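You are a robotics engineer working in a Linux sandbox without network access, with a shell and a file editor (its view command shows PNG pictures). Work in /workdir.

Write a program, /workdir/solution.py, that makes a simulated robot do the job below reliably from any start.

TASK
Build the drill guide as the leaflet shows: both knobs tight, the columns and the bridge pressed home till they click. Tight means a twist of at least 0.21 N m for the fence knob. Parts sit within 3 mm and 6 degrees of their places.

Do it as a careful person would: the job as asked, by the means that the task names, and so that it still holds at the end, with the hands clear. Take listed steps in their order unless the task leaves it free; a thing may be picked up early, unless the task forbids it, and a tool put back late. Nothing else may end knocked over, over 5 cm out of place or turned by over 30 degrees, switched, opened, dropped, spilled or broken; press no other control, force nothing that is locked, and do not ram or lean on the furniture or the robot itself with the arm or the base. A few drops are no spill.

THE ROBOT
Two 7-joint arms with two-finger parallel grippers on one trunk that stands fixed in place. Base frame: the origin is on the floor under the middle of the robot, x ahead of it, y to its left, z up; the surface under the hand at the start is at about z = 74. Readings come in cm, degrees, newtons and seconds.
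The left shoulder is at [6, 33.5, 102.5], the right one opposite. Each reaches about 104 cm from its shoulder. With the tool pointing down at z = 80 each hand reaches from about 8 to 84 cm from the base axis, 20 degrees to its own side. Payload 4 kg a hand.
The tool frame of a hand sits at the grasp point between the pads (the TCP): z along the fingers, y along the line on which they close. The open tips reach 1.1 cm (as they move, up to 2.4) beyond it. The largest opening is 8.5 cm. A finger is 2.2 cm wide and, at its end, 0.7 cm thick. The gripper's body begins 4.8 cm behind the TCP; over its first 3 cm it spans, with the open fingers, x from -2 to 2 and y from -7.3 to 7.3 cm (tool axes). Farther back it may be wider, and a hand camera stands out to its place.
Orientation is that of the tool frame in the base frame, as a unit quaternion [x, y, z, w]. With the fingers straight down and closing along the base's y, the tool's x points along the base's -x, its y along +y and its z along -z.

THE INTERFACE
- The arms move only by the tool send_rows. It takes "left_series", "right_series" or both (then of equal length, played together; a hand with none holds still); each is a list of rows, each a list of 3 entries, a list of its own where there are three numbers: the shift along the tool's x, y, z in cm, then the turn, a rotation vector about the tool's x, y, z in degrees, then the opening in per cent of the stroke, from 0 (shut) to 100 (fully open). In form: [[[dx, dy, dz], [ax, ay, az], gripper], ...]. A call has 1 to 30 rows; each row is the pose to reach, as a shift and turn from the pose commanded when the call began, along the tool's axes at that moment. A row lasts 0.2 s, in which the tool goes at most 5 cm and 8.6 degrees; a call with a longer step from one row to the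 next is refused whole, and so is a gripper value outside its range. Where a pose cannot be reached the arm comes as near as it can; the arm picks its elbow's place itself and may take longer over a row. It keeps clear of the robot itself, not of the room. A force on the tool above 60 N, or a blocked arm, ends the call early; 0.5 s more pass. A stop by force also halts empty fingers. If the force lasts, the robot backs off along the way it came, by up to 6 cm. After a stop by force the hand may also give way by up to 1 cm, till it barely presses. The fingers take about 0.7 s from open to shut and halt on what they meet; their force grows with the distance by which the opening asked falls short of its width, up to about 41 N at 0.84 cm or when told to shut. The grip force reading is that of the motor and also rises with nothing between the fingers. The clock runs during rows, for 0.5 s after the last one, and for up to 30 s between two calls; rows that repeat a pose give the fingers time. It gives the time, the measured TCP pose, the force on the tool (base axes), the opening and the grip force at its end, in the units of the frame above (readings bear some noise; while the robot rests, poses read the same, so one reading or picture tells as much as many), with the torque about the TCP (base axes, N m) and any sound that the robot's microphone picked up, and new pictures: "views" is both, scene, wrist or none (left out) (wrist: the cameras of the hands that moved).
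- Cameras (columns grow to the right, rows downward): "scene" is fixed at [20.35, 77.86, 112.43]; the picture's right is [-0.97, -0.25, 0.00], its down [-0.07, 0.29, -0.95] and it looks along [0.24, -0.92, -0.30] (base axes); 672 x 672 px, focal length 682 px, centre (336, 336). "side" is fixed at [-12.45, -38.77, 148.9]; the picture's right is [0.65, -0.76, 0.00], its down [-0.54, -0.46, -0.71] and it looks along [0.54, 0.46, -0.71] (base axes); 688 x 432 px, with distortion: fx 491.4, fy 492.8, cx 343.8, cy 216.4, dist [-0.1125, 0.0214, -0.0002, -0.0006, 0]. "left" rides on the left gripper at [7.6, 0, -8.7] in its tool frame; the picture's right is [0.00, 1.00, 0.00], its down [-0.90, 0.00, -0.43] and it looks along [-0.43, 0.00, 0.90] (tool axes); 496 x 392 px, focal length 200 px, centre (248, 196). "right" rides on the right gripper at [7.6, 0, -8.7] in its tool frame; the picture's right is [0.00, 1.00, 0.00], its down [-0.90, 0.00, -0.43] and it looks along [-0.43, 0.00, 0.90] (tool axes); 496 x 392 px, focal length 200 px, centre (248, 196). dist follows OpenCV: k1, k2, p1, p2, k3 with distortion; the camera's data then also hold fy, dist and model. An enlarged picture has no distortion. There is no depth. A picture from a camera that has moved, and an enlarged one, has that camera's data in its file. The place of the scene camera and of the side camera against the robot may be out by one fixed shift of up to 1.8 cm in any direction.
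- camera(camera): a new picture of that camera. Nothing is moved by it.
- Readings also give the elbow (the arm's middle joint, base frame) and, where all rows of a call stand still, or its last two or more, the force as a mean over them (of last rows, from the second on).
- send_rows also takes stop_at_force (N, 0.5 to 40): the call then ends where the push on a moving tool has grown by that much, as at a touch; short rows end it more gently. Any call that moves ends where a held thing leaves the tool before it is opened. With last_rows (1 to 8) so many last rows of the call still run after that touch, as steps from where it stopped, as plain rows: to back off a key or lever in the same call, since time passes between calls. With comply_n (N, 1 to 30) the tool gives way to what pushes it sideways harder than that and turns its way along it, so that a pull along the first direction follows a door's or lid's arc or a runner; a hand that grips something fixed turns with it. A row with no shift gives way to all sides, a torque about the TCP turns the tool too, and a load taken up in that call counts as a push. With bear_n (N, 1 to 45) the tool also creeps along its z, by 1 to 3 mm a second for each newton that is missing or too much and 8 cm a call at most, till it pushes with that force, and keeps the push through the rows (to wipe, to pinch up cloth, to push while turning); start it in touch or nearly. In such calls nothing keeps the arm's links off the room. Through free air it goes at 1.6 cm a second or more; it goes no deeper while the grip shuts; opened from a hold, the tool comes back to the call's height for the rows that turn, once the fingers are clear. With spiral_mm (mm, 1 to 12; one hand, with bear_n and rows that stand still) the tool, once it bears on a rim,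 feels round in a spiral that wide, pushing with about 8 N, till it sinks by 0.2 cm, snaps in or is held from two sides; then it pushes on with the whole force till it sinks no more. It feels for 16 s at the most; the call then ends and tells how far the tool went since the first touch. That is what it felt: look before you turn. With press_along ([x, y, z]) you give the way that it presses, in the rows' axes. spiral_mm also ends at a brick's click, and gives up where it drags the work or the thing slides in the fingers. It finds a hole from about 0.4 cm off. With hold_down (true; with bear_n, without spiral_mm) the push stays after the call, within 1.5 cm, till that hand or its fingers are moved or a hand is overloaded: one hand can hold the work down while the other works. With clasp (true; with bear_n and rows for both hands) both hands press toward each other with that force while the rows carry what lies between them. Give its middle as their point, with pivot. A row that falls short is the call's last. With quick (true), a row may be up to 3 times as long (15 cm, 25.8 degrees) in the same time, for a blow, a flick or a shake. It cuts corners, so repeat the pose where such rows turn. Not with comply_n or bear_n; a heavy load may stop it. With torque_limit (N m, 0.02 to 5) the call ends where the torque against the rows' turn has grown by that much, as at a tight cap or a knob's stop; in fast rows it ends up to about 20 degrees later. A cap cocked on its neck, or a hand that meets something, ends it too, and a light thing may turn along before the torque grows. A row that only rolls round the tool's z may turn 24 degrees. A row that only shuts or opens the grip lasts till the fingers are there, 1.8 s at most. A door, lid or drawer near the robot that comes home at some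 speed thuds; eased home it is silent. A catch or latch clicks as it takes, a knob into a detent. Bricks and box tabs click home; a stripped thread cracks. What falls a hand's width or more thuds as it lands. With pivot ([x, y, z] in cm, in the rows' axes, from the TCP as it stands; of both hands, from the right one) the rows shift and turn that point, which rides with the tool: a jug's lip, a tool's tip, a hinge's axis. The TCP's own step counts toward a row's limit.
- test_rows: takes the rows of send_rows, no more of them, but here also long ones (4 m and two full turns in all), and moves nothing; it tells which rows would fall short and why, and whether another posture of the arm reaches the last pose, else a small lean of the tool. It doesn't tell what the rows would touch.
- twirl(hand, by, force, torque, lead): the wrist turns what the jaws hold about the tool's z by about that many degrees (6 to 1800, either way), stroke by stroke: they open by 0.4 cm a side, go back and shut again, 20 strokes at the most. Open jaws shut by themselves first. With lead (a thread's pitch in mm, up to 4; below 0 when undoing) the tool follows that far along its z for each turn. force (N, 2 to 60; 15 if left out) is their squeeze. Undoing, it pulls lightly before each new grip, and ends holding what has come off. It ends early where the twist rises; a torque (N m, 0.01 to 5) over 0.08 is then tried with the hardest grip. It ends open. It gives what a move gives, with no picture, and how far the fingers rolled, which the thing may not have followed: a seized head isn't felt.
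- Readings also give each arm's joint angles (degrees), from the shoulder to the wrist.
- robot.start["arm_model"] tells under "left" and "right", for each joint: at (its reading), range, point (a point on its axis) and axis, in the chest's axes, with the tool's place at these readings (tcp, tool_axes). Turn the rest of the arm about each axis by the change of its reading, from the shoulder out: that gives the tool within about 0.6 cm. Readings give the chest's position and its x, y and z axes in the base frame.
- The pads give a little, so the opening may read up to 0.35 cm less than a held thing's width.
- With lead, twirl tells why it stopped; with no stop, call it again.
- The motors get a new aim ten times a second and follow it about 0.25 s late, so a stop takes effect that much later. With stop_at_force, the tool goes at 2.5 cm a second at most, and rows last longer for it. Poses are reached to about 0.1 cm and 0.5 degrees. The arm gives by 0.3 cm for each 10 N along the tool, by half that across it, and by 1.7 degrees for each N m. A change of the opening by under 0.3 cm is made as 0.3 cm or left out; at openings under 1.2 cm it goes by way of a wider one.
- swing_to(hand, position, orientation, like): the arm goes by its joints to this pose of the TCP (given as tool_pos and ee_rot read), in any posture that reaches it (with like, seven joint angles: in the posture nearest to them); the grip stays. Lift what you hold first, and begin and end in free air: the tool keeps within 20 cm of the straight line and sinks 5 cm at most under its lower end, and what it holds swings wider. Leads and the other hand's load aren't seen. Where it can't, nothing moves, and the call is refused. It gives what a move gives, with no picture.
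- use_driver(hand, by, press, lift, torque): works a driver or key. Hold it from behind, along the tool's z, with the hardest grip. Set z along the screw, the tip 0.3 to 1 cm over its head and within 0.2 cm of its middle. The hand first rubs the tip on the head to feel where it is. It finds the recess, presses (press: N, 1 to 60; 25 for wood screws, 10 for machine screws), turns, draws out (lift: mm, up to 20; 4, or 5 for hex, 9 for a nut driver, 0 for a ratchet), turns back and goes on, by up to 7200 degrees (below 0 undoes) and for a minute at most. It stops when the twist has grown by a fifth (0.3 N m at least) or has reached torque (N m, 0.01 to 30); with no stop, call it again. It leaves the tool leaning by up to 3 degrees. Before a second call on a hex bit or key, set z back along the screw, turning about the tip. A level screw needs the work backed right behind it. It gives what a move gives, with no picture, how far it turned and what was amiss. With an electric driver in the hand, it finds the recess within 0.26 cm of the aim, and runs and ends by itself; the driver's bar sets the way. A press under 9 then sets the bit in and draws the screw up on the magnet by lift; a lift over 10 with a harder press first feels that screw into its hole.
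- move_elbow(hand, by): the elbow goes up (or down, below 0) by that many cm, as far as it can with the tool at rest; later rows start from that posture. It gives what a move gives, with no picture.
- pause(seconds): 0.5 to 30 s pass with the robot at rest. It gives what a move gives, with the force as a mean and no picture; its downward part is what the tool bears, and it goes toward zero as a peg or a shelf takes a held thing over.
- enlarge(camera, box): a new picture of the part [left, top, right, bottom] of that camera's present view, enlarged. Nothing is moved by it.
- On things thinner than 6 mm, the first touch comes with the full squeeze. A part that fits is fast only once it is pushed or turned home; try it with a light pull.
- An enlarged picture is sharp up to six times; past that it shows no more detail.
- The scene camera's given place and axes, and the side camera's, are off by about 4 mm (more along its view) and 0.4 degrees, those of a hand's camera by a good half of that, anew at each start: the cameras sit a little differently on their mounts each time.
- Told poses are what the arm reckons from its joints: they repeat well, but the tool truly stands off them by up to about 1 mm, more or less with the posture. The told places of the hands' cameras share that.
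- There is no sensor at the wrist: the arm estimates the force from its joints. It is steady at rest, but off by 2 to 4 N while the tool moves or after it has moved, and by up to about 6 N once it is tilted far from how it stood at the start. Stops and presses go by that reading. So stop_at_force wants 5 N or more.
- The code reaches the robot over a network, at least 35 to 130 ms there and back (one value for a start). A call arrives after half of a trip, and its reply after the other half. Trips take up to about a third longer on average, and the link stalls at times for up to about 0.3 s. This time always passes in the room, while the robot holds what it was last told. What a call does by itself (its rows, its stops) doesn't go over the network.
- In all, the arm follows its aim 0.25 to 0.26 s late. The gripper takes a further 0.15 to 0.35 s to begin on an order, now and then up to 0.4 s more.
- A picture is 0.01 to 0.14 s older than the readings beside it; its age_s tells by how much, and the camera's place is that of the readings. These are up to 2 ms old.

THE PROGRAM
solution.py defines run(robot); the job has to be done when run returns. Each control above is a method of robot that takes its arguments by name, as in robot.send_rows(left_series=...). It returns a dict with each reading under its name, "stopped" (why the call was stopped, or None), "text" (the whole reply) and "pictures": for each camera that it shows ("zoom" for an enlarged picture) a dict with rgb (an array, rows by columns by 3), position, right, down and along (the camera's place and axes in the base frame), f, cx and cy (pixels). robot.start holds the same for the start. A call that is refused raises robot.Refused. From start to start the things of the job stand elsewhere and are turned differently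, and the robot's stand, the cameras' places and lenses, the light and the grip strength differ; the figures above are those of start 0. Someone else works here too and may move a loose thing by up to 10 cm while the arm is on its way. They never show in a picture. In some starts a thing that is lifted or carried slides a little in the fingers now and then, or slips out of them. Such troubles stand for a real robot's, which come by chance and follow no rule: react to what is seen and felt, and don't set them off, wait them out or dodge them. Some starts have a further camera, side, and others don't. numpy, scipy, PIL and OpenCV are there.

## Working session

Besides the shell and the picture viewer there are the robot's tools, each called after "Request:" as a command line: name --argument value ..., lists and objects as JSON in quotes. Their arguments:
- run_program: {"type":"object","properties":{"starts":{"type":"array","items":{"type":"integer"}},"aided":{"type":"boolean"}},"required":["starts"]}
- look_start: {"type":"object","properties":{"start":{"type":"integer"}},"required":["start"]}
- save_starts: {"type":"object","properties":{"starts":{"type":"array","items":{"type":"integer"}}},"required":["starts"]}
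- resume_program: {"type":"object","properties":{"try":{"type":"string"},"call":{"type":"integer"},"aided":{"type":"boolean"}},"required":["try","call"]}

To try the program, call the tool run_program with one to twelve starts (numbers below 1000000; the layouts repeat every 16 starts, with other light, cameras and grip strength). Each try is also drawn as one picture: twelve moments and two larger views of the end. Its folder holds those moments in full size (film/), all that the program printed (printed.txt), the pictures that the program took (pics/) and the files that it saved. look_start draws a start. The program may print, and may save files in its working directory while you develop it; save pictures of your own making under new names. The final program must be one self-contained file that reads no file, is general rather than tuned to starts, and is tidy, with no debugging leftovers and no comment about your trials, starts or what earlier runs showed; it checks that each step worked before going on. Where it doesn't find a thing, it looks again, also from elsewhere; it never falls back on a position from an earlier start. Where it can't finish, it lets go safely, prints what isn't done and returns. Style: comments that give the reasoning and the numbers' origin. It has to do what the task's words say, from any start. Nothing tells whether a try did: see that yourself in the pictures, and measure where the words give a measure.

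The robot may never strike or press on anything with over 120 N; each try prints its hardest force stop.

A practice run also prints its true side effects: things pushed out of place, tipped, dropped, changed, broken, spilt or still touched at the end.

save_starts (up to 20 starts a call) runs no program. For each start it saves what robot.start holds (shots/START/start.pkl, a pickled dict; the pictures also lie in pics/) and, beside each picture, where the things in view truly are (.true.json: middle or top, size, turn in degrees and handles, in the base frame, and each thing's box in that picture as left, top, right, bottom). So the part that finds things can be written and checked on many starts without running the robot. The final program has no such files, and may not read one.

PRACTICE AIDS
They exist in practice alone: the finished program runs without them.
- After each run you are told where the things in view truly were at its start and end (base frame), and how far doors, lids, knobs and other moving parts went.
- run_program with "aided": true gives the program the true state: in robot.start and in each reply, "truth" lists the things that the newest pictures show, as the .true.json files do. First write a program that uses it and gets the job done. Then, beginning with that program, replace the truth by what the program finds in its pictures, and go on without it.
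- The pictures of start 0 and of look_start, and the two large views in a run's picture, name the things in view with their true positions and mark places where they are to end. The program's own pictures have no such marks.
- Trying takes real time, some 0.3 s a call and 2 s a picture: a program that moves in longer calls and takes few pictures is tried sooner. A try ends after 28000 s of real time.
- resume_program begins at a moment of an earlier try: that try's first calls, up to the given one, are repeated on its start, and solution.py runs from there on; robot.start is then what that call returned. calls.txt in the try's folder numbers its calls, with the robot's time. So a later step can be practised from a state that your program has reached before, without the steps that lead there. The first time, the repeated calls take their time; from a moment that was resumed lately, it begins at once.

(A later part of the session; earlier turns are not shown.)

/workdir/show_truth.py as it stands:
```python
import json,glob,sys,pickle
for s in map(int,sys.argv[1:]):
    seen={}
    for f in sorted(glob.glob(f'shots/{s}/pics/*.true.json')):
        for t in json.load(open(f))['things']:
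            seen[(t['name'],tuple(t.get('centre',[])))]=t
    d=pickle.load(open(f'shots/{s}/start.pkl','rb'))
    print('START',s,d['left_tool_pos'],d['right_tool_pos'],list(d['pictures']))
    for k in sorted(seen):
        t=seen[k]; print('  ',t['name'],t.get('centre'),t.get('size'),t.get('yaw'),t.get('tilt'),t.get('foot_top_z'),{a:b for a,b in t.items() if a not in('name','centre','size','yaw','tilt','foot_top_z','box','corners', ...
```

View /workdir/m_scene.png

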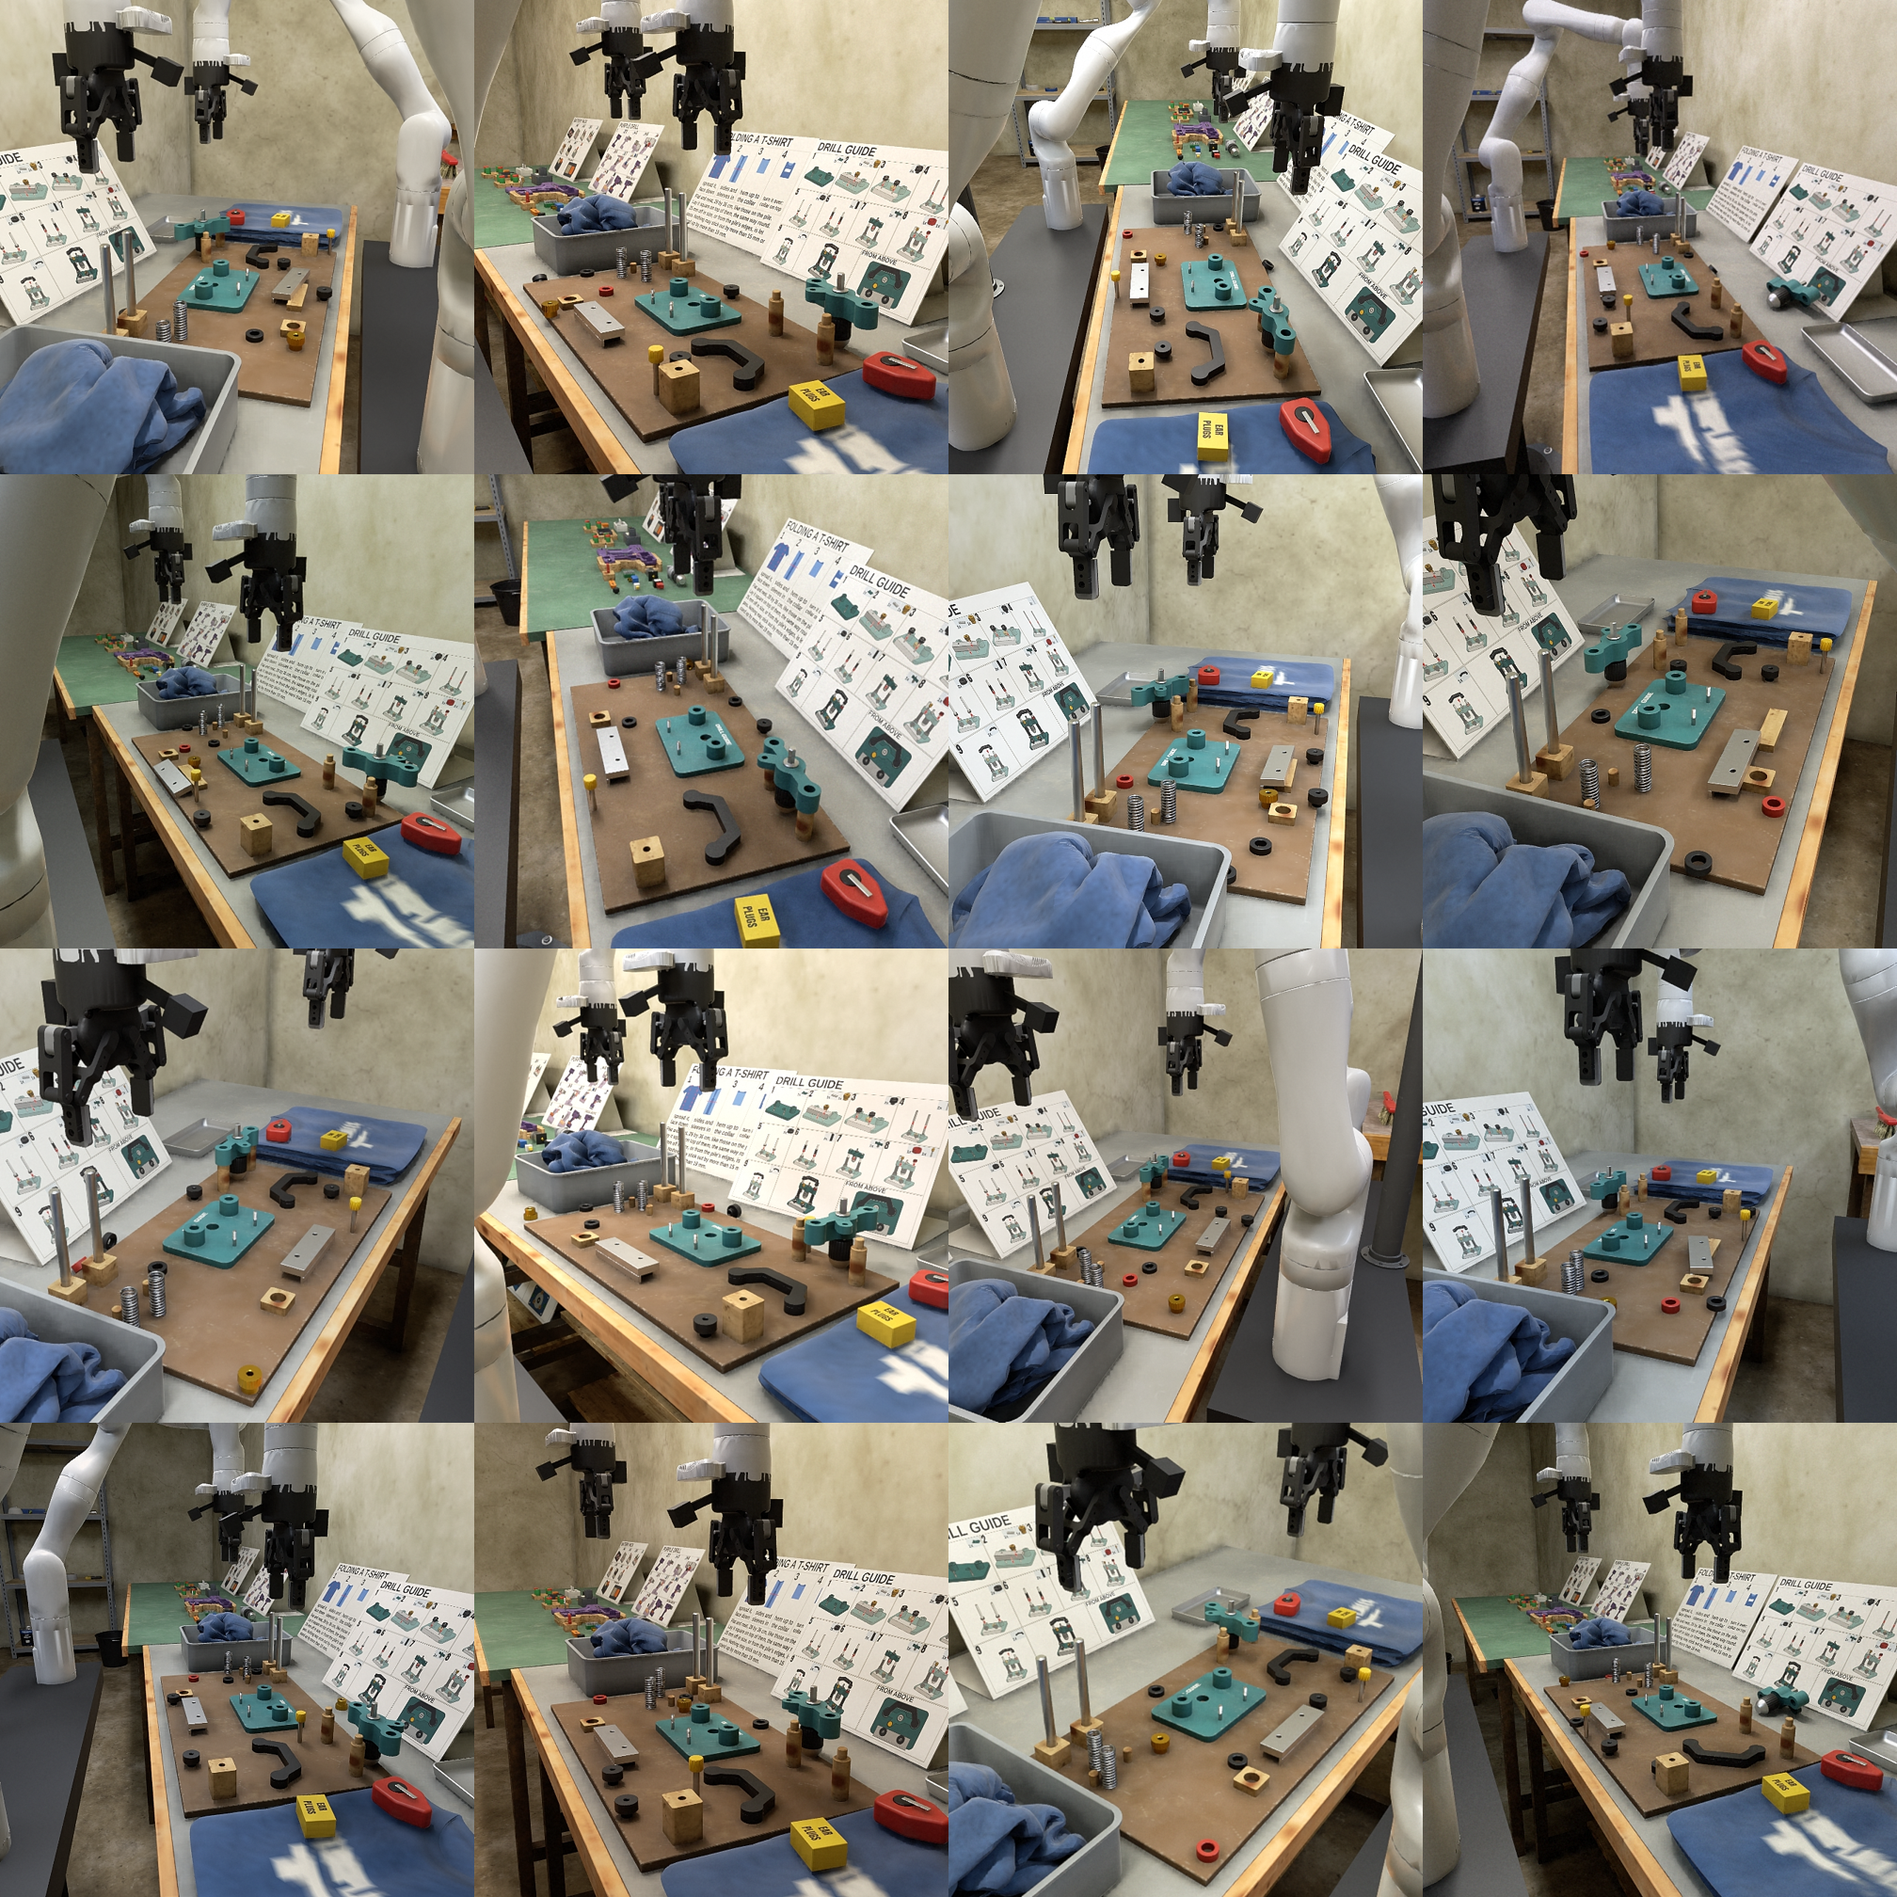

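View /workdir/m_w0.png

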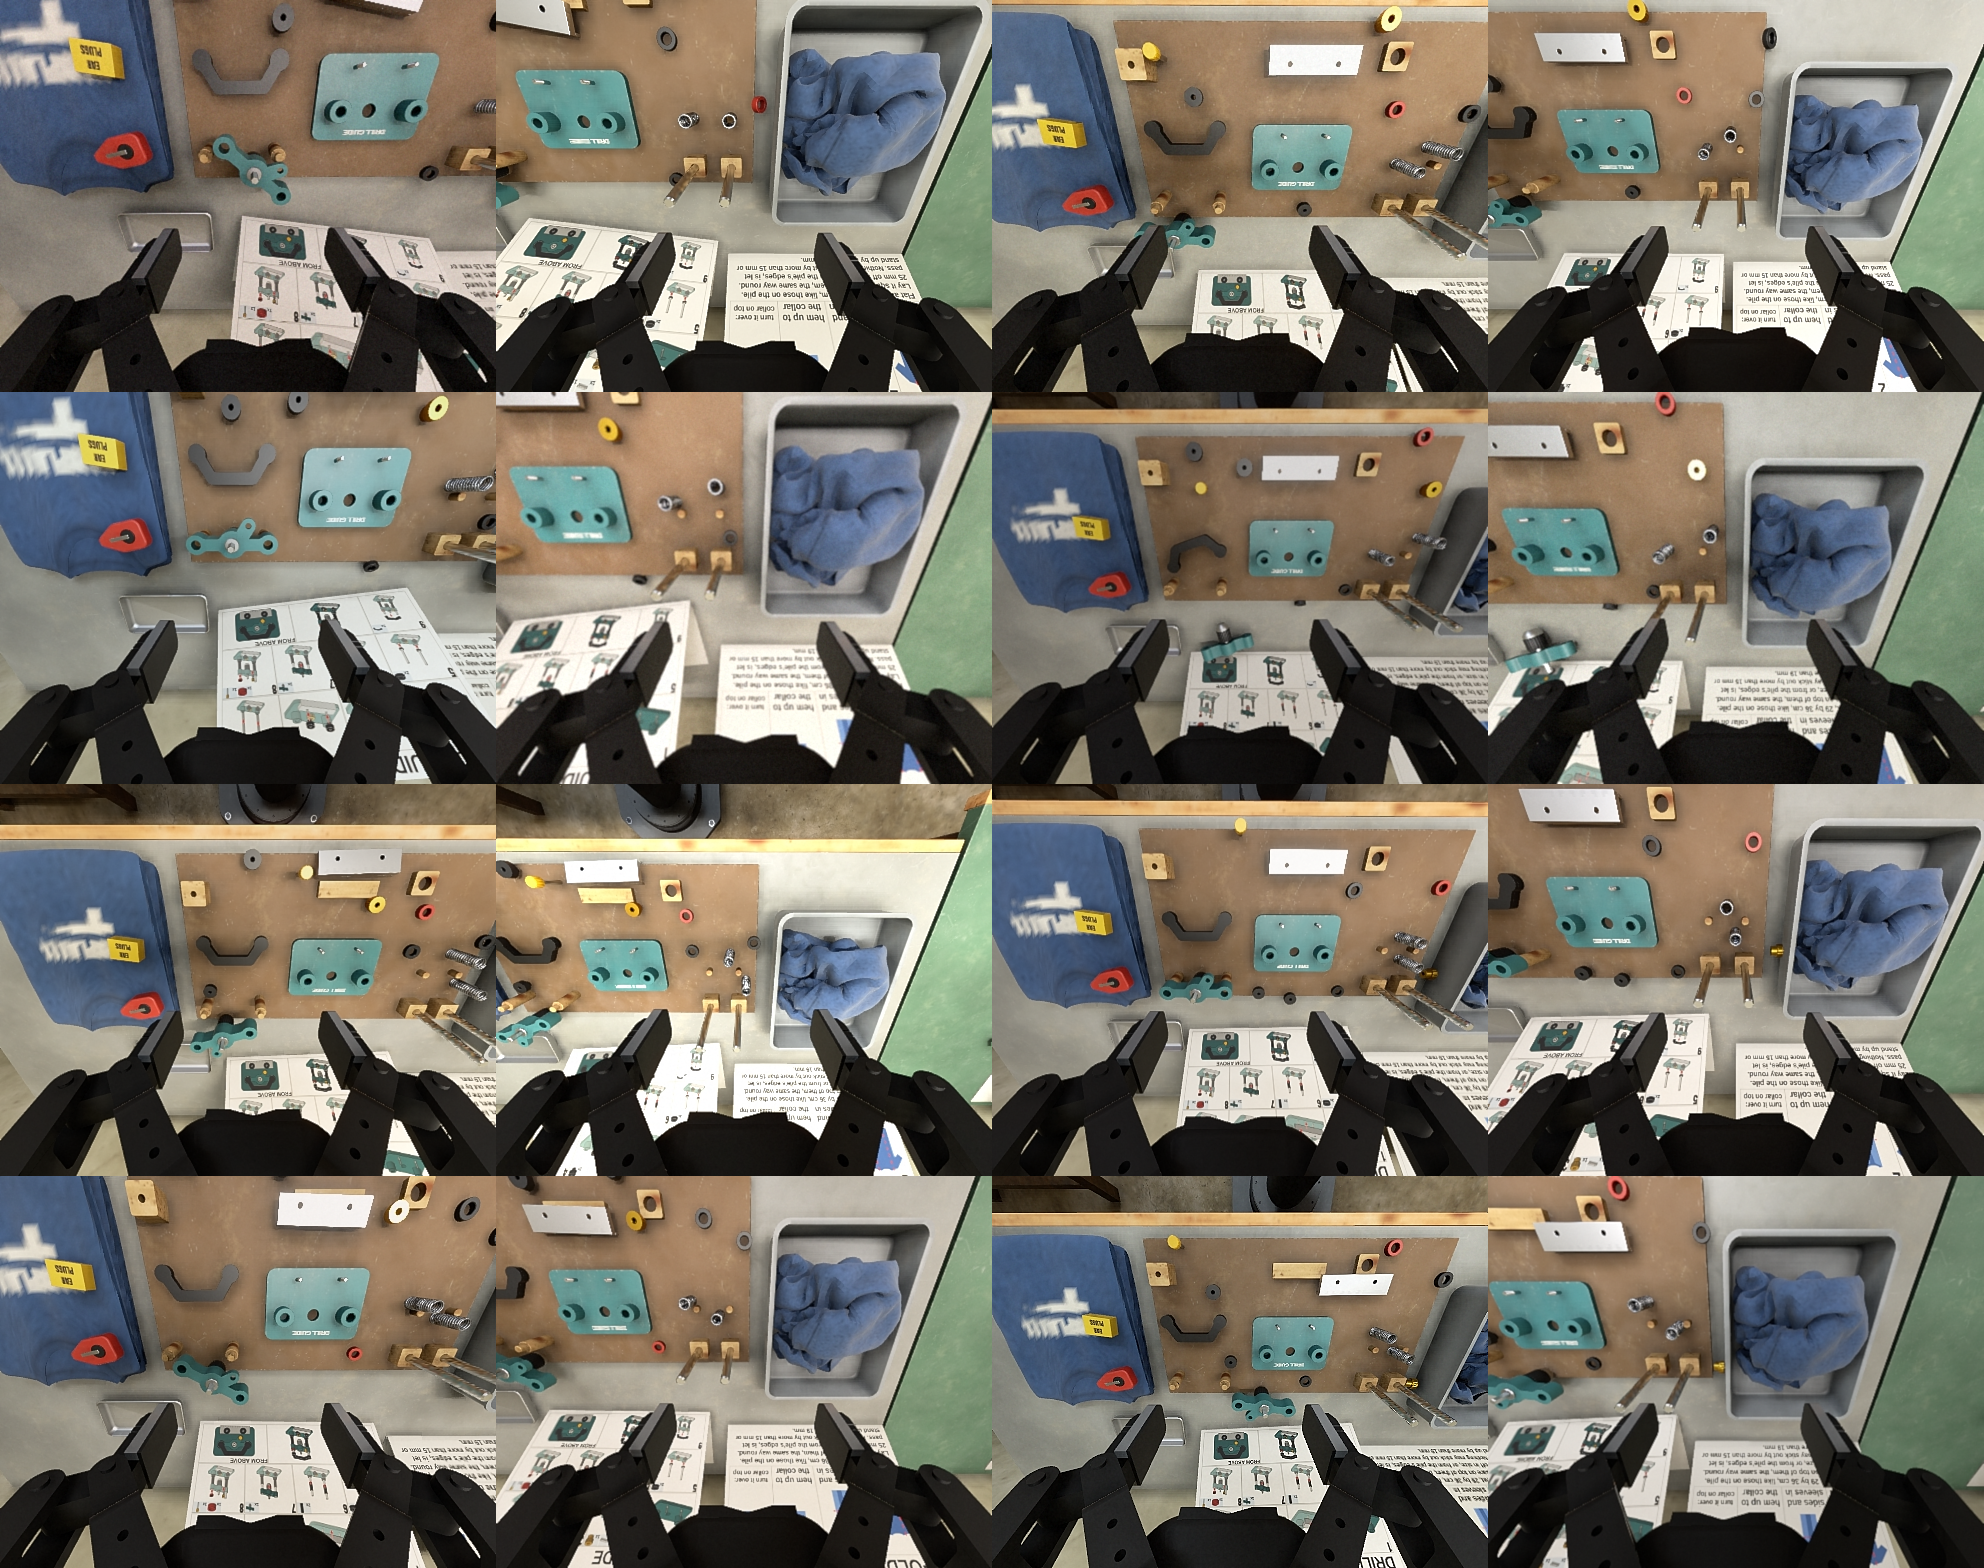

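```bash
cd /workdir; python3 show_truth.py 6 7 8 9 10 11 12 13 14 15 | grep -v -e t-shirt -e laundry -e chalk -e earplug | sed -e 's/\[[0-9.]*, [0-9.]*, [0-9.]*\] \(-\?[0-9.]* [0-9]* \[\)/\1/' -e 's/{}//'
```

```text
START 6 [45.4, 29.93, 108.9] [45.01, -9.64, 104.74] ['scene', 'right', 'left', 'side']
   depth stop [24.3, -17.6, 78.2] 105.0 0 [75.2, 81.2] 
   drill bush [29.3, 11.9, 76.4] 75.0 6 [75.1, 77.7] 
   edge fence [29.2, 1.2, 76.5] 89.0 6 [75.2, 77.8] 
   fence knob [22.6, 9.6, 76.2] -3.0 0 [75.2, 77.3] 
   fence knob [23.9, -4.8, 76.2] -70.0 0 [75.2, 77.3] 
   guide base [42.5, 2.0, 77.1] -90.0 0 [75.2, 79.0] 
   guide carriage [53.5, -15.4, 80.6] -121.0 0 [75.2, 86.0] 
   guide column [51.5, 20.5, 83.5] 90.0 0 [75.2, 91.8] 
   guide column [51.5, 27.0, 83.5] 90.0 0 [75.2, 91.8] 
   guide parts board [39.0, 2.0, 78.0] -90.0 0 [74.0, 82.0] 
   return spring [42.0, 19.4, 78.2] -125.0 0 [75.2, 81.2] 
   return spring [44.7, 24.9, 78.2] 2.0 0 [75.2, 81.2] 
   spring seat [28.8, 23.0, 75.7] 50.0 0 [75.2, 76.2] 
   spring seat [32.0, 29.9, 75.7] 173.0 0 [75.2, 76.2] 
   stop ring [51.5, 11.3, 75.8] -175.0 0 [75.2, 76.4] 
   top bridge [38.8, -18.0, 76.0] -90.0 0 [75.2, 76.8] 
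START 7 [47.96, 25.63, 105.1] [41.59, -19.68, 109.82] ['scene', 'right', 'left', 'side']
   depth stop [28.9, -29.8, 78.2] -72.0 0 [75.2, 81.2] 
   drill bush [57.7, 22.7, 75.2] 168.0 73 [73.2, 77.3] 
   edge fence [35.2, 2.6, 76.5] 91.0 5 [75.2, 77.7] 
   fence knob [36.6, -24.4, 76.2] -12.0 0 [75.2, 77.3] 
   fence knob [51.3, -21.3, 76.2] -31.0 0 [75.2, 77.3] 
   guide carriage [60.3, -14.2, 80.6] 82.0 0 [75.2, 86.0] 
   guide column [56.5, 10.5, 83.5] 90.0 0 [75.2, 91.8] 
   guide column [56.5, 17.0, 83.5] 90.0 0 [75.2, 91.8] 
   return spring [44.8, 10.1, 78.2] -80.0 0 [75.2, 81.2] 
   return spring [49.2, 15.3, 78.2] 31.0 0 [75.2, 81.2] 
   spring seat [34.5, 20.5, 75.7] 9.0 0 [75.2, 76.2] 
   spring seat [56.9, -3.3, 75.7] 11.0 0 [75.2, 76.2] 
   stop ring [29.2, 8.9, 75.8] -142.0 0 [75.2, 76.4] 
   top bridge [43.9, -28.9, 76.0] -90.0 0 [75.2, 76.8] 
START 8 [46.55, 28.02, 105.24] [42.5, -17.7, 108.04] ['scene', 'right', 'left', 'side']
   depth stop [34.3, -13.8, 78.2] 153.0 0 [75.2, 81.2] 
   drill bush [33.6, 24.6, 76.3] -51.0 0 [75.2, 77.4] 
   edge fence [37.6, -3.0, 76.5] -90.0 0 [75.4, 77.6] 
   fence knob [41.6, -24.1, 76.2] -54.0 0 [75.2, 77.3] 
   fence knob [62.9, -12.1, 76.2] 176.0 0 [75.2, 77.3] 
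   guide carriage [59.1, -23.0, 81.0] -90.0 0 [75.6, 86.4] 
   guide column [61.5, 15.5, 83.5] 90.0 0 [75.2, 91.8] 
   guide column [61.5, 22.0, 83.5] 90.0 0 [75.2, 91.8] 
   return spring [49.9, 18.3, 78.2] 162.0 0 [75.2, 81.2] 
   return spring [50.8, 22.7, 78.2] 47.0 0 [75.2, 81.2] 
   spring seat [55.4, 10.4, 75.7] 61.0 0 [75.2, 76.2] 
   spring seat [66.8, 7.1, 75.3] -90.0 90 [73.6, 77.1] 
   stop ring [66.3, 14.3, 75.3] -24.0 42 [73.7, 76.8] 
   top bridge [48.8, -23.0, 76.0] -90.0 0 [75.2, 76.8] 
START 9 [54.88, 34.75, 100.11] [45.09, -8.92, 102.93] ['scene', 'right', 'left', 'side']
   depth stop [63.3, -16.6, 78.2] 82.0 0 [75.2, 81.2] 
   drill bush [35.8, 31.1, 75.1] -92.0 180 [74.0, 76.2] 
   edge fence [37.6, -3.0, 76.5] -90.0 0 [75.4, 77.6] 
   fence knob [34.9, -26.0, 76.2] -96.0 0 [75.2, 77.3] 
   fence knob [67.1, 6.5, 75.4] -80.0 90 [73.6, 77.2] 
   guide carriage [62.9, -23.9, 80.6] -5.0 0 [75.2, 86.0] 
   guide column [61.5, 15.5, 83.5] 90.0 0 [75.2, 91.8] 
   guide column [61.5, 22.0, 83.5] 90.0 0 [75.2, 91.8] 
   return spring [50.0, 21.1, 78.2] -179.0 0 [75.2, 81.2] 
   return spring [54.2, 19.0, 78.2] 11.0 0 [75.2, 81.2] 
   spring seat [41.6, 16.2, 75.7] 118.0 0 [75.2, 76.2] 
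   spring seat [45.2, 25.9, 75.7] -27.0 0 [75.2, 76.2] 
   stop ring [64.1, 10.5, 75.8] -135.0 0 [75.2, 76.4] 
   top bridge [48.8, -23.0, 76.0] -90.0 0 [75.2, 76.8] 
START 10 [45.32, 42.38, 109.03] [37.53, -2.62, 105.06] ['scene', 'right', 'left', 'side']
   depth stop [32.3, -19.8, 78.2] 100.0 0 [75.2, 81.2] 
   drill bush [26.3, 31.1, 76.3] -150.0 0 [75.2, 77.4] 
   edge fence [27.6, 7.0, 76.5] -90.0 0 [75.4, 77.6] 
   fence knob [22.8, -2.5, 76.2] 164.0 0 [75.2, 77.3] 
   fence knob [29.6, -5.1, 76.2] 0.0 0 [75.2, 77.3] 
   guide base [42.5, 7.0, 77.1] -90.0 0 [75.2, 79.0] 
   guide carriage [49.1, -13.0, 81.0] -90.0 0 [75.6, 86.4] 
   guide column [51.5, 25.5, 83.5] 90.0 0 [75.2, 91.8] 
   guide column [51.5, 32.0, 83.5] 90.0 0 [75.2, 91.8] 
   return spring [39.9, 32.5, 78.2] 36.0 0 [75.2, 81.2] 
   return spring [44.2, 29.0, 78.2] -175.0 0 [75.2, 81.2] 
   spring seat [35.4, 21.9, 75.7] -135.0 0 [75.2, 76.2] 
   spring seat [50.9, 21.3, 75.7] -81.0 0 [75.2, 76.2] 
   stop ring [36.8, 26.9, 75.8] 37.0 0 [75.2, 76.4] 
   top bridge [38.8, -13.0, 76.0] -90.0 0 [75.2, 76.8] 
START 11 [44.32, 12.25, 107.07] [51.66, -35.55, 100.62] ['scene', 'right', 'left', 'side']
   depth stop [33.0, -21.7, 78.2] -158.0 0 [75.2, 81.2] 
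   drill bush [46.0, 11.0, 76.3] -176.0 0 [75.2, 77.4] 
   edge fence [38.5, -9.3, 76.5] 107.0 0 [75.4, 77.6] 
   fence knob [34.1, -35.3, 76.2] 53.0 0 [75.2, 77.3] 
   fence knob [41.0, -32.4, 76.2] 25.0 0 [75.2, 77.3] 
   guide carriage [64.6, -27.8, 80.6] 89.0 0 [75.2, 86.0] 
   guide column [61.5, 5.5, 83.5] 90.0 0 [75.2, 91.8] 
   guide column [61.5, 12.0, 83.5] 90.0 0 [75.2, 91.8] 
   return spring [52.4, 9.7, 78.2] 98.0 0 [75.2, 81.2] 
   return spring [53.5, 5.5, 78.2] -90.0 0 [75.2, 81.2] 
   spring seat [32.7, 3.7, 75.7] -85.0 0 [75.2, 76.2] 
   spring seat [51.7, 1.6, 75.7] 8.0 0 [75.2, 76.2] 
   stop ring [38.5, 6.5, 75.8] -146.0 0 [75.2, 76.4] 
   top bridge [48.8, -33.0, 76.0] -90.0 0 [75.2, 76.8] 
START 12 [50.12, 20.97, 105.57] [49.26, -22.98, 102.99] ['scene', 'right', 'left', 'side']
   depth stop [55.1, -16.7, 78.2] 57.0 0 [75.2, 81.2] 
   drill bush [70.8, -1.6, 75.1] -109.0 180 [74.0, 76.2] 
   edge fence [37.6, -3.0, 76.5] -90.0 0 [75.4, 77.6] 
   fence knob [34.3, 6.2, 76.2] -91.0 0 [75.2, 77.3] 
   fence knob [35.0, -20.1, 76.2] -169.0 0 [75.2, 77.3] 
   guide carriage [64.7, -25.8, 80.6] 88.0 0 [75.2, 86.0] 
   guide column [61.5, 15.5, 83.5] 90.0 0 [75.2, 91.8] 
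   guide column [61.5, 22.0, 83.5] 90.0 0 [75.2, 91.8] 
   return spring [50.3, 24.0, 78.2] -67.0 0 [75.2, 81.2] 
   return spring [54.0, 18.2, 78.2] 138.0 0 [75.2, 81.2] 
   spring seat [49.0, 17.6, 75.7] 5.0 0 [75.2, 76.2] 
   spring seat [57.8, 22.6, 75.7] 105.0 0 [75.2, 76.2] 
   stop ring [40.6, 20.4, 75.8] 115.0 0 [75.2, 76.4] 
   top bridge [48.8, -23.0, 76.0] -90.0 0 [75.2, 76.8] 
START 13 [41.59, 19.62, 107.74] [52.13, -15.13, 100.34] ['scene', 'right', 'left', 'side']
   depth stop [42.9, -22.1, 78.2] -12.0 0 [75.2, 81.2] 
   drill bush [54.5, 11.4, 76.3] -71.0 0 [75.2, 77.4] 
   edge fence [37.6, -3.0, 76.5] -90.0 0 [75.4, 77.6] 
   fence knob [34.0, -21.8, 76.2] 91.0 0 [75.2, 77.3] 
   fence knob [34.7, -12.7, 76.2] -114.0 0 [75.2, 77.3] 
   guide base [52.5, -3.0, 77.1] -90.0 0 [75.2, 79.0] 
   guide carriage [63.8, -15.0, 80.6] -99.0 0 [75.2, 86.0] 
   guide column [61.5, 15.5, 83.5] 90.0 0 [75.2, 91.8] 
   guide column [61.5, 22.0, 83.5] 90.0 0 [75.2, 91.8] 
   guide parts board [49.0, -3.0, 78.0] -90.0 0 [74.0, 82.0] 
   return spring [49.5, 15.9, 78.2] 175.0 0 [75.2, 81.2] 
   return spring [53.5, 22.0, 78.2] -90.0 0 [75.2, 81.2] 
   spring seat [57.4, 17.6, 75.7] 30.0 0 [75.2, 76.2] 
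   spring seat [63.5, -1.6, 75.7] 154.0 0 [75.2, 76.2] 
   stop ring [41.5, 23.0, 75.8] 92.0 0 [75.2, 76.4] 
   top bridge [48.8, -23.0, 76.0] -90.0 0 [75.2, 76.8] 
START 14 [43.65, 32.27, 106.11] [37.52, -2.42, 105.05] ['scene', 'right', 'left', 'side']
   depth stop [28.9, -9.4, 78.2] -149.0 0 [75.2, 81.2] 
   drill bush [46.4, 20.9, 76.3] -38.0 0 [75.2, 77.4] 
   edge fence [32.6, 7.0, 76.5] -90.0 0 [75.4, 77.6] 
   fence knob [33.5, -14.8, 76.2] -158.0 0 [75.2, 77.3] 
   fence knob [33.6, -3.3, 76.2] 104.0 0 [75.2, 77.3] 
   guide base [47.5, 7.0, 77.1] -90.0 0 [75.2, 79.0] 
   guide carriage [56.3, -10.7, 80.6] 163.0 0 [75.2, 86.0] 
   guide column [56.5, 25.5, 83.5] 90.0 0 [75.2, 91.8] 
   guide column [56.5, 32.0, 83.5] 90.0 0 [75.2, 91.8] 
   guide parts board [44.0, 7.0, 78.0] -90.0 0 [74.0, 82.0] 
   return spring [46.8, 30.9, 78.2] -67.0 0 [75.2, 81.2] 
   return spring [50.7, 29.4, 78.2] -156.0 0 [75.2, 81.2] 
   spring seat [35.9, 16.8, 75.7] -139.0 0 [75.2, 76.2] 
   spring seat [57.2, 9.0, 75.7] 177.0 0 [75.2, 76.2] 
   stop ring [29.5, 32.9, 75.8] 167.0 0 [75.2, 76.4] 
   top bridge [43.8, -13.0, 76.0] -90.0 0 [75.2, 76.8] 
START 15 [41.81, 19.0, 108.07] [47.93, -25.59, 104.79] ['scene', 'right', 'left', 'side']
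   depth stop [32.9, -11.5, 78.2] -82.0 0 [75.2, 81.2] 
   drill bush [37.4, 19.4, 76.3] 118.0 0 [75.2, 77.4] 
   edge fence [37.6, -8.0, 76.5] -90.0 0 [75.4, 77.6] 
   fence knob [34.3, -19.6, 76.2] -175.0 0 [75.2, 77.3] 
   fence knob [38.6, -29.7, 76.2] -152.0 0 [75.2, 77.3] 
   guide base [52.5, -8.0, 77.1] -90.0 0 [75.2, 79.0] 
   guide carriage [75.0, -14.7, 75.9] 85.0 75 [70.2, 81.6] 
   guide column [61.5, 10.5, 83.5] 90.0 0 [75.2, 91.8] 
   guide column [61.5, 17.0, 83.5] 90.0 0 [75.2, 91.8] 
   return spring [49.8, 16.6, 78.2] 86.0 0 [75.2, 81.2] 
   return spring [55.4, 9.3, 78.2] 59.0 0 [75.2, 81.2] 
   spring seat [33.0, -5.2, 75.7] 92.0 0 [75.2, 76.2] 
   spring seat [49.6, 6.4, 75.7] 105.0 0 [75.2, 76.2] 
   stop ring [50.3, 22.3, 74.6] -143.0 180 [74.0, 75.2] 
   top bridge [50.3, -29.1, 76.0] 141.0 0 [75.2, 76.8] 
```

```bash
cd /workdir; cat > solution.py <<'E'
import numpy as np
from PIL import Image
def run(robot):
    print(robot.start.get('truth'))
    boxes=[(410,170,672,432),(440,210,560,330),(540,220,660,340),(430,290,550,410),(520,300,640,420),(400,340,520,460),(500,370,620,490)]
    for i,b in enumerate(boxes):
        r=robot.enlarge(camera='scene',box=list(b))
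        print(r['text'][:300], r['pictures']['zoom']['rgb'].shape,{k:v for k,v in r['pictures']['zoom'].items() if k!='rgb'})
E
```

```text
(no output)
```

Request:
look_start --start 13

```text
clock: 0.0
left_tool_pos: [41.59, 19.62, 107.74]
left_ee_rot: [0.0, 1.0, 0.0, 0.0]
left_force: [0.0, 0.0, 0.0]
left_moment: [0.0, 0.0, 0.0]
left_gripper_width: 8.53
left_grip_force: 0.1
left_joint angles: [1.1, 11.0, -23.8, 89.4, 4.5, 80.6, 154.8]
left_elbow: [13.79, 33.51, 143.81]
right_tool_pos: [52.13, -15.13, 100.34]
right_ee_rot: [-0.002, 1.0, 0.002, 0.0]
right_force: [0.0, 0.0, 0.0]
right_moment: [0.0, 0.0, 0.0]
right_gripper_width: 8.53
right_grip_force: 0.0
right_joint angles: [-2.7, 32.9, -40.8, 77.7, 21.2, 77.1, 141.9]
right_elbow: [28.38, -34.69, 138.0]
chest position: [-0.0, -0.01, 102.48]
chest axes: [[1.0, 0.0004, 0.0], [-0.0004, 1.0, 0.0], [0.0, 0.0, 1.0]]
pictures: runs/002_start13/pics/000_scene.png, runs/002_start13/pics/000_right.png, runs/002_start13/pics/000_left.png, runs/002_start13/pics/000_side.png
```

View /workdir/runs/002_start13/pics/000_scene.png

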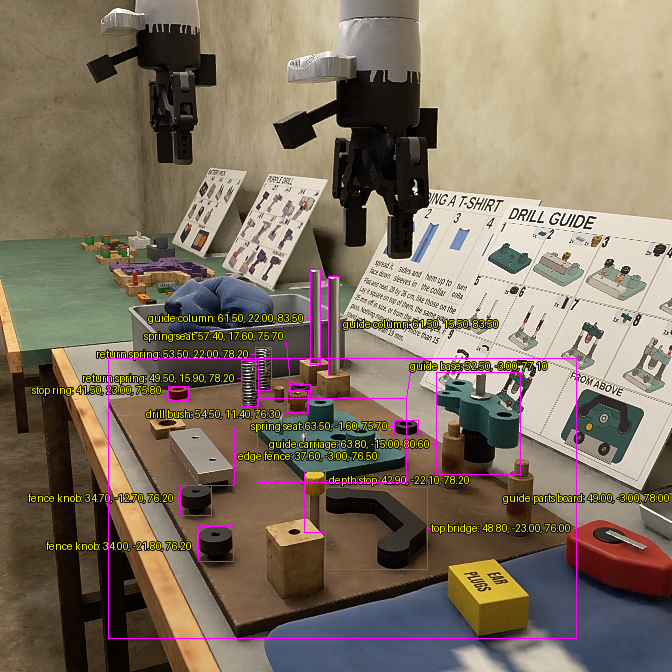

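```bash
cd /workdir; cat > solution.py <<'E'
import numpy as np
from scipy.spatial.transform import Rotation as Rot
DOWN=np.array([[-1,0,0],[0,1,0],[0,0,-1.]])
def run(robot):
    st={'r':robot.start}
    def pose(h):
        r=st['r']; return np.array(r[h+'_tool_pos']),Rot.from_quat(r[h+'_ee_rot']).as_matrix()
    def move(h,p,R,g=100,**k):
        p0,R0=pose(h)
        d=R0.T@(np.array(p)-p0); a=np.degrees(Rot.from_matrix(R0.T@R).as_rotvec())
        n=int(max(np.linalg.norm(d)/3,np.linalg.norm(a)/7))+1
        rows=[[list(d*i/n),list(a*i/n),g] for i in range(1,n+1)]
        st['r']=robot.send_rows(**{h+'_series':rows},**k)
        print(st['r']['text'])
    R=Rot.from_euler('y',-45,degrees=True).as_matrix()@DOWN
    move('right',[60,-12,104],R,views='wrist')
    r=robot.enlarge(camera='right',box=[100,0,400,240])
    print(r['text'], r['pictures']['zoom']['rgb'].shape,{k:v for k,v in r['pictures']['zoom'].items() if k!='rgb'})
    R=Rot.from_euler('y',-55,degrees=True).as_matrix()@DOWN
    move('right',[66,-12,103],R,views='wrist')
    for b in [[100,0,400,240],[120,20,260,140],[240,20,380,140],[120,110,260,230],[240,110,380,230]]:
        r=robot.enlarge(camera='right',box=b)
E
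```

```text
(no output)
```

Request:
run_program --starts '[13]' --aided true

```text
start 13: the program ran to its end; ended at 4 s after 8 calls; force stops 0; side effects: none; picture: runs/003_start13/film.png
truly, at the start (base frame, cm): drill bush middle [54.5, 11.4, 76.3], turned -71.0 degrees; edge fence middle [37.6, -3.0, 76.5], turned -90.0 degrees; spring seat middle [57.4, 17.6, 75.7], turned 30.0 degrees; return spring middle [53.5, 22.0, 78.2], turned -90.0 degrees; spring seat middle [63.5, -1.6, 75.7], turned 154.0 degrees; return spring middle [49.5, 15.9, 78.2], turned 175.0 degrees; guide carriage middle [63.8, -15.0, 80.6], turned -99.0 degrees; depth stop middle [42.9, -22.1, 78.2], turned -12.0 degrees; stop ring middle [41.5, 23.0, 75.8], turned 92.0 degrees; fence knob middle [34.0, -21.8, 76.2], turned 91.0 degrees; guide column middle [61.5, 22.0, 83.5], turned 90.0 degrees; fence knob middle [34.7, -12.7, 76.2], turned -114.0 degrees; guide column middle [61.5, 15.5, 83.5], turned 90.0 degrees; top bridge middle [48.8, -23.0, 76.0], turned -90.0 degrees; guide base middle [52.5, -3.0, 77.1], turned -90.0 degrees; guide parts board middle [49.0, -3.0, 78.0], turned -90.0 degrees
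truly, at the end (base frame, cm): drill bush middle [54.5, 11.4, 76.3], turned -71.0 degrees; edge fence middle [37.6, -3.0, 76.5], turned -90.0 degrees; spring seat middle [57.4, 17.6, 75.7], turned 30.0 degrees; return spring middle [53.5, 22.0, 78.2], turned -90.0 degrees; spring seat middle [63.5, -1.6, 75.7], turned 154.0 degrees; return spring middle [49.5, 15.9, 78.2], turned 175.0 degrees; guide carriage middle [63.8, -15.0, 80.6], turned -99.0 degrees; depth stop middle [42.9, -22.1, 78.2], turned -12.0 degrees; stop ring middle [41.5, 23.0, 75.8], turned 92.0 degrees; fence knob middle [34.0, -21.8, 76.2], turned 91.0 degrees; guide column middle [61.5, 22.0, 83.5], turned 90.0 degrees; fence knob middle [34.7, -12.7, 76.2], turned -114.0 degrees; guide column middle [61.5, 15.5, 83.5], turned 90.0 degrees; top bridge middle [48.8, -23.0, 76.0], turned -90.0 degrees; drill guide leaflet middle [86.6, -3.8, 87.3], turned -87.0 degrees; guide base middle [52.5, -3.0, 77.1], turned -90.0 degrees
clock: 2.0
left_tool_pos: [41.59, 19.62, 107.74]
left_ee_rot: [0.0, 1.0, 0.0, -0.001]
left_force: [1.0, 0.6, -1.1]
left_moment: [0.02, 0.17, 0.03]
left_gripper_width: 8.53
left_grip_force: 0.1
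left_joint angles: [1.1, 11.1, -23.8, 89.4, 4.5, 80.6, 154.7]
left_elbow: [13.8, 33.4, 143.8]
right_tool_pos: [60.02, -12.04, 103.97]
right_ee_rot: [0.002, 0.924, -0.001, 0.382]
right_force: [1.5, -0.1, -1.0]
right_moment: [0.03, 0.08, -0.01]
right_gripper_width: 8.53
right_grip_force: 0.2
right_joint angles: [17.4, 17.9, -20.1, 105.5, 62.7, 33.9, 98.3]
right_elbow: [18.28, -29.7, 142.61]
right joints allow a turn about the tool's z of: [360.0, -80.0]
chest position: [-0.0, -0.01, 102.48]
chest axes: [[1.0, 0.0, 0.0], [0.0, 1.0, 0.0], [0.0, 0.0, 1.0]]
1.63 times; it has an f, cx and cy of its own (392, 496, 3) {'position': array([ 48.49, -12.03, 104.75]), 'right': array([ 2.5e-03,  1.0e+00, -1.0e-04]), 'down': array([ 3.344e-01, -7.000e-04,  9.425e-01]), 'along': array([ 0.9425, -0.0024, -0.3344]), 'f': 326.9, 'cx': 244.7, 'cy': 320.1, 'age_s': 0.037}
clock: 3.4
left_tool_pos: [41.59, 19.62, 107.75]
left_ee_rot: [0.0, 1.0, 0.0, 0.0]
left_force: [1.5, 0.7, -0.6]
left_moment: [0.18, 0.15, -0.02]
left_gripper_width: 8.53
left_grip_force: 0.1
left_joint angles: [1.1, 11.0, -23.8, 89.4, 4.5, 80.6, 154.7]
left_elbow: [13.8, 33.4, 143.8]
right_tool_pos: [65.99, -11.91, 103.04]
right_ee_rot: [-0.001, 0.887, 0.0, 0.462]
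right_force: [1.5, 0.6, -1.9]
right_moment: [0.02, -0.19, -0.06]
right_gripper_width: 8.53
right_grip_force: 0.1
right_joint angles: [25.2, 23.6, -8.1, 106.9, 93.5, 28.2, 68.8]
right_elbow: [21.42, -26.4, 141.11]
right joints allow a turn about the tool's z of: [240.0, -100.0]
chest position: [-0.0, -0.01, 102.48]
chest axes: [[1.0, 0.0, 0.0], [0.0, 1.0, 0.0], [0.0, 0.0, 1.0]]
```

```bash
cd /workdir; ls -R runs/003_start13; cat runs/003_start13/calls.txt
```

```text
runs/003_start13:
calls.txt
film
film.png
pics
printed.txt
solution.py

runs/003_start13/film:
00_0s.png
01_0s.png
02_0s.png
03_0s.png
04_0s.png
05_0s.png
06_4s.png
07_4s.png
08_4s.png
09_4s.png
10_4s.png
11_4s.png

runs/003_start13/pics:
000_left.json
000_left.png
000_right.json
000_right.png
000_scene.json
000_scene.png
000_side.json
000_side.png
001_right.json
001_right.png
002_zoom.json
002_zoom.png
003_right.json
003_right.png
004_zoom.json
004_zoom.png
005_zoom.json
005_zoom.png
006_zoom.json
006_zoom.png
007_zoom.json
007_zoom.png
008_zoom.json
008_zoom.png
1 2.0 s send_rows
2 2.1 s enlarge
3 3.4 s send_rows
4 3.5 s enlarge
5 3.6 s enlarge
6 3.7 s enlarge
7 3.8 s enlarge
8 3.9 s enlarge
```

View /workdir/runs/003_start13/pics/003_right.png

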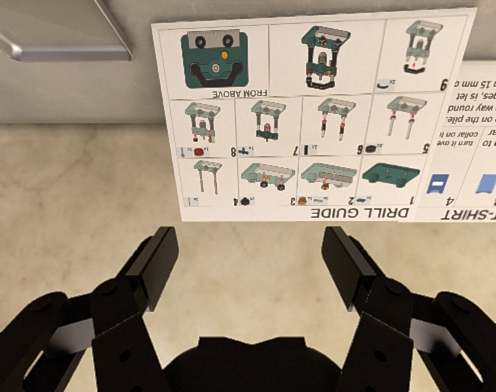

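View /workdir/runs/003_start13/pics/001_right.png

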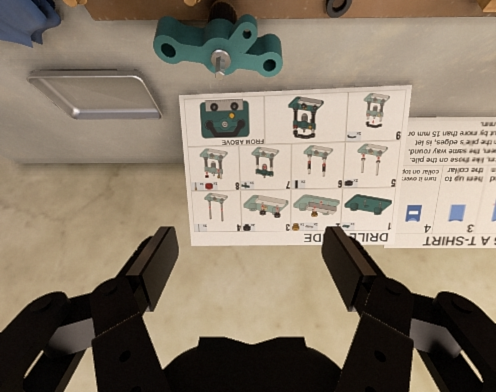

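```bash
cd /workdir; python3 - <<'E'
s=open('solution.py').read()
s=s[:s.index("    for b in [[")]+"""    for b in [[355,150,440,217],[290,150,375,217],[228,150,313,217],[165,150,250,217],[360,92,445,159],[293,92,378,159],[228,92,313,159],[160,95,245,162],[365,8,480,98],[265,10,380,100],[155,15,270,105]]:
        r=robot.enlarge(camera='right',box=b)
"""
open('solution.py','w').write(s)
E
```

```text
(no output)
```

Request:
run_program --starts '[13]'

```text
start 13: the program ran to its end; ended at 5 s after 14 calls; force stops 0; side effects: none; picture: runs/004_start13/film.png
truly, at the start (base frame, cm): drill bush middle [54.5, 11.4, 76.3], turned -71.0 degrees; edge fence middle [37.6, -3.0, 76.5], turned -90.0 degrees; spring seat middle [57.4, 17.6, 75.7], turned 30.0 degrees; return spring middle [53.5, 22.0, 78.2], turned -90.0 degrees; spring seat middle [63.5, -1.6, 75.7], turned 154.0 degrees; return spring middle [49.5, 15.9, 78.2], turned 175.0 degrees; guide carriage middle [63.8, -15.0, 80.6], turned -99.0 degrees; depth stop middle [42.9, -22.1, 78.2], turned -12.0 degrees; stop ring middle [41.5, 23.0, 75.8], turned 92.0 degrees; fence knob middle [34.0, -21.8, 76.2], turned 91.0 degrees; guide column middle [61.5, 22.0, 83.5], turned 90.0 degrees; fence knob middle [34.7, -12.7, 76.2], turned -114.0 degrees; guide column middle [61.5, 15.5, 83.5], turned 90.0 degrees; top bridge middle [48.8, -23.0, 76.0], turned -90.0 degrees; guide base middle [52.5, -3.0, 77.1], turned -90.0 degrees; guide parts board middle [49.0, -3.0, 78.0], turned -90.0 degrees
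truly, at the end (base frame, cm): drill bush middle [54.5, 11.4, 76.3], turned -71.0 degrees; edge fence middle [37.6, -3.0, 76.5], turned -90.0 degrees; spring seat middle [57.4, 17.6, 75.7], turned 30.0 degrees; return spring middle [53.5, 22.0, 78.2], turned -90.0 degrees; spring seat middle [63.5, -1.6, 75.7], turned 154.0 degrees; return spring middle [49.5, 15.9, 78.2], turned 175.0 degrees; guide carriage middle [63.8, -15.0, 80.6], turned -99.0 degrees; depth stop middle [42.9, -22.1, 78.2], turned -12.0 degrees; stop ring middle [41.5, 23.0, 75.8], turned 92.0 degrees; fence knob middle [34.0, -21.8, 76.2], turned 91.0 degrees; guide column middle [61.5, 22.0, 83.5], turned 90.0 degrees; fence knob middle [34.7, -12.7, 76.2], turned -114.0 degrees; guide column middle [61.5, 15.5, 83.5], turned 90.0 degrees; top bridge middle [48.8, -23.0, 76.0], turned -90.0 degrees; drill guide leaflet middle [86.6, -3.8, 87.3], turned -87.0 degrees; guide base middle [52.5, -3.0, 77.1], turned -90.0 degrees
clock: 2.1
left_tool_pos: [41.59, 19.63, 107.73]
left_ee_rot: [0.0, 1.0, 0.0, 0.0]
left_force: [0.0, 0.3, -0.3]
left_moment: [0.12, -0.11, -0.1]
left_gripper_width: 8.53
left_grip_force: 0.1
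left_joint angles: [1.1, 11.1, -23.8, 89.4, 4.5, 80.6, 154.8]
left_elbow: [13.8, 33.4, 143.8]
right_tool_pos: [59.98, -12.03, 103.95]
right_ee_rot: [0.003, 0.925, 0.001, 0.381]
right_force: [0.5, 0.1, -0.3]
right_moment: [0.04, 0.06, -0.02]
right_gripper_width: 8.53
right_grip_force: 0.2
right_joint angles: [17.3, 17.9, -20.1, 105.5, 62.5, 33.8, 98.2]
right_elbow: [18.28, -29.8, 142.61]
right joints allow a turn about the tool's z of: [360.0, -80.0]
chest position: [-0.0, -0.01, 102.48]
chest axes: [[1.0, 0.0, 0.0], [0.0, 1.0, 0.0], [0.0, 0.0, 1.0]]
1.63 times; it has an f, cx and cy of its own (392, 496, 3) {'position': array([ 48.43, -12.  , 104.78]), 'right': array([0.0047, 1.    , 0.003 ]), 'down': array([ 0.3357, -0.0044,  0.942 ]), 'along': array([ 0.942 , -0.0034, -0.3357]), 'f': 326.9, 'cx': 244.7, 'cy': 320.1, 'age_s': 0.047}
clock: 3.5
left_tool_pos: [41.59, 19.63, 107.75]
left_ee_rot: [0.0, 1.0, 0.0, 0.0]
left_force: [-0.1, 0.7, 0.0]
left_moment: [0.02, 0.02, 0.01]
left_gripper_width: 8.53
left_grip_force: 0.1
left_joint angles: [1.1, 11.0, -23.8, 89.4, 4.5, 80.6, 154.7]
left_elbow: [13.8, 33.4, 143.8]
right_tool_pos: [66.05, -11.9, 103.0]
right_ee_rot: [-0.004, 0.887, -0.002, 0.462]
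right_force: [1.9, 0.7, -1.6]
right_moment: [-0.04, -0.13, -0.04]
right_gripper_width: 8.53
right_grip_force: 0.1
right_joint angles: [24.9, 23.7, -8.3, 106.8, 93.6, 28.3, 69.2]
right_elbow: [21.52, -26.4, 141.01]
right joints allow a turn about the tool's z of: [240.0, -100.0]
chest position: [-0.0, -0.01, 102.48]
chest axes: [[1.0, 0.0, 0.0], [0.0, 1.0, 0.0], [0.0, 0.0, 1.0]]
```

```bash
cd /workdir; python3 - <<'E'
from PIL import Image
import glob
fs=sorted(glob.glob('runs/004_start13/pics/*zoom.png'))[1:]
W=Image.new('RGB',(496*3,392*4))
for i,f in enumerate(fs):
    W.paste(Image.open(f).rotate(180),((i%3)*496,(i//3)*392))
W.save('leaflet.png')
E
```

```text
(no output)
```

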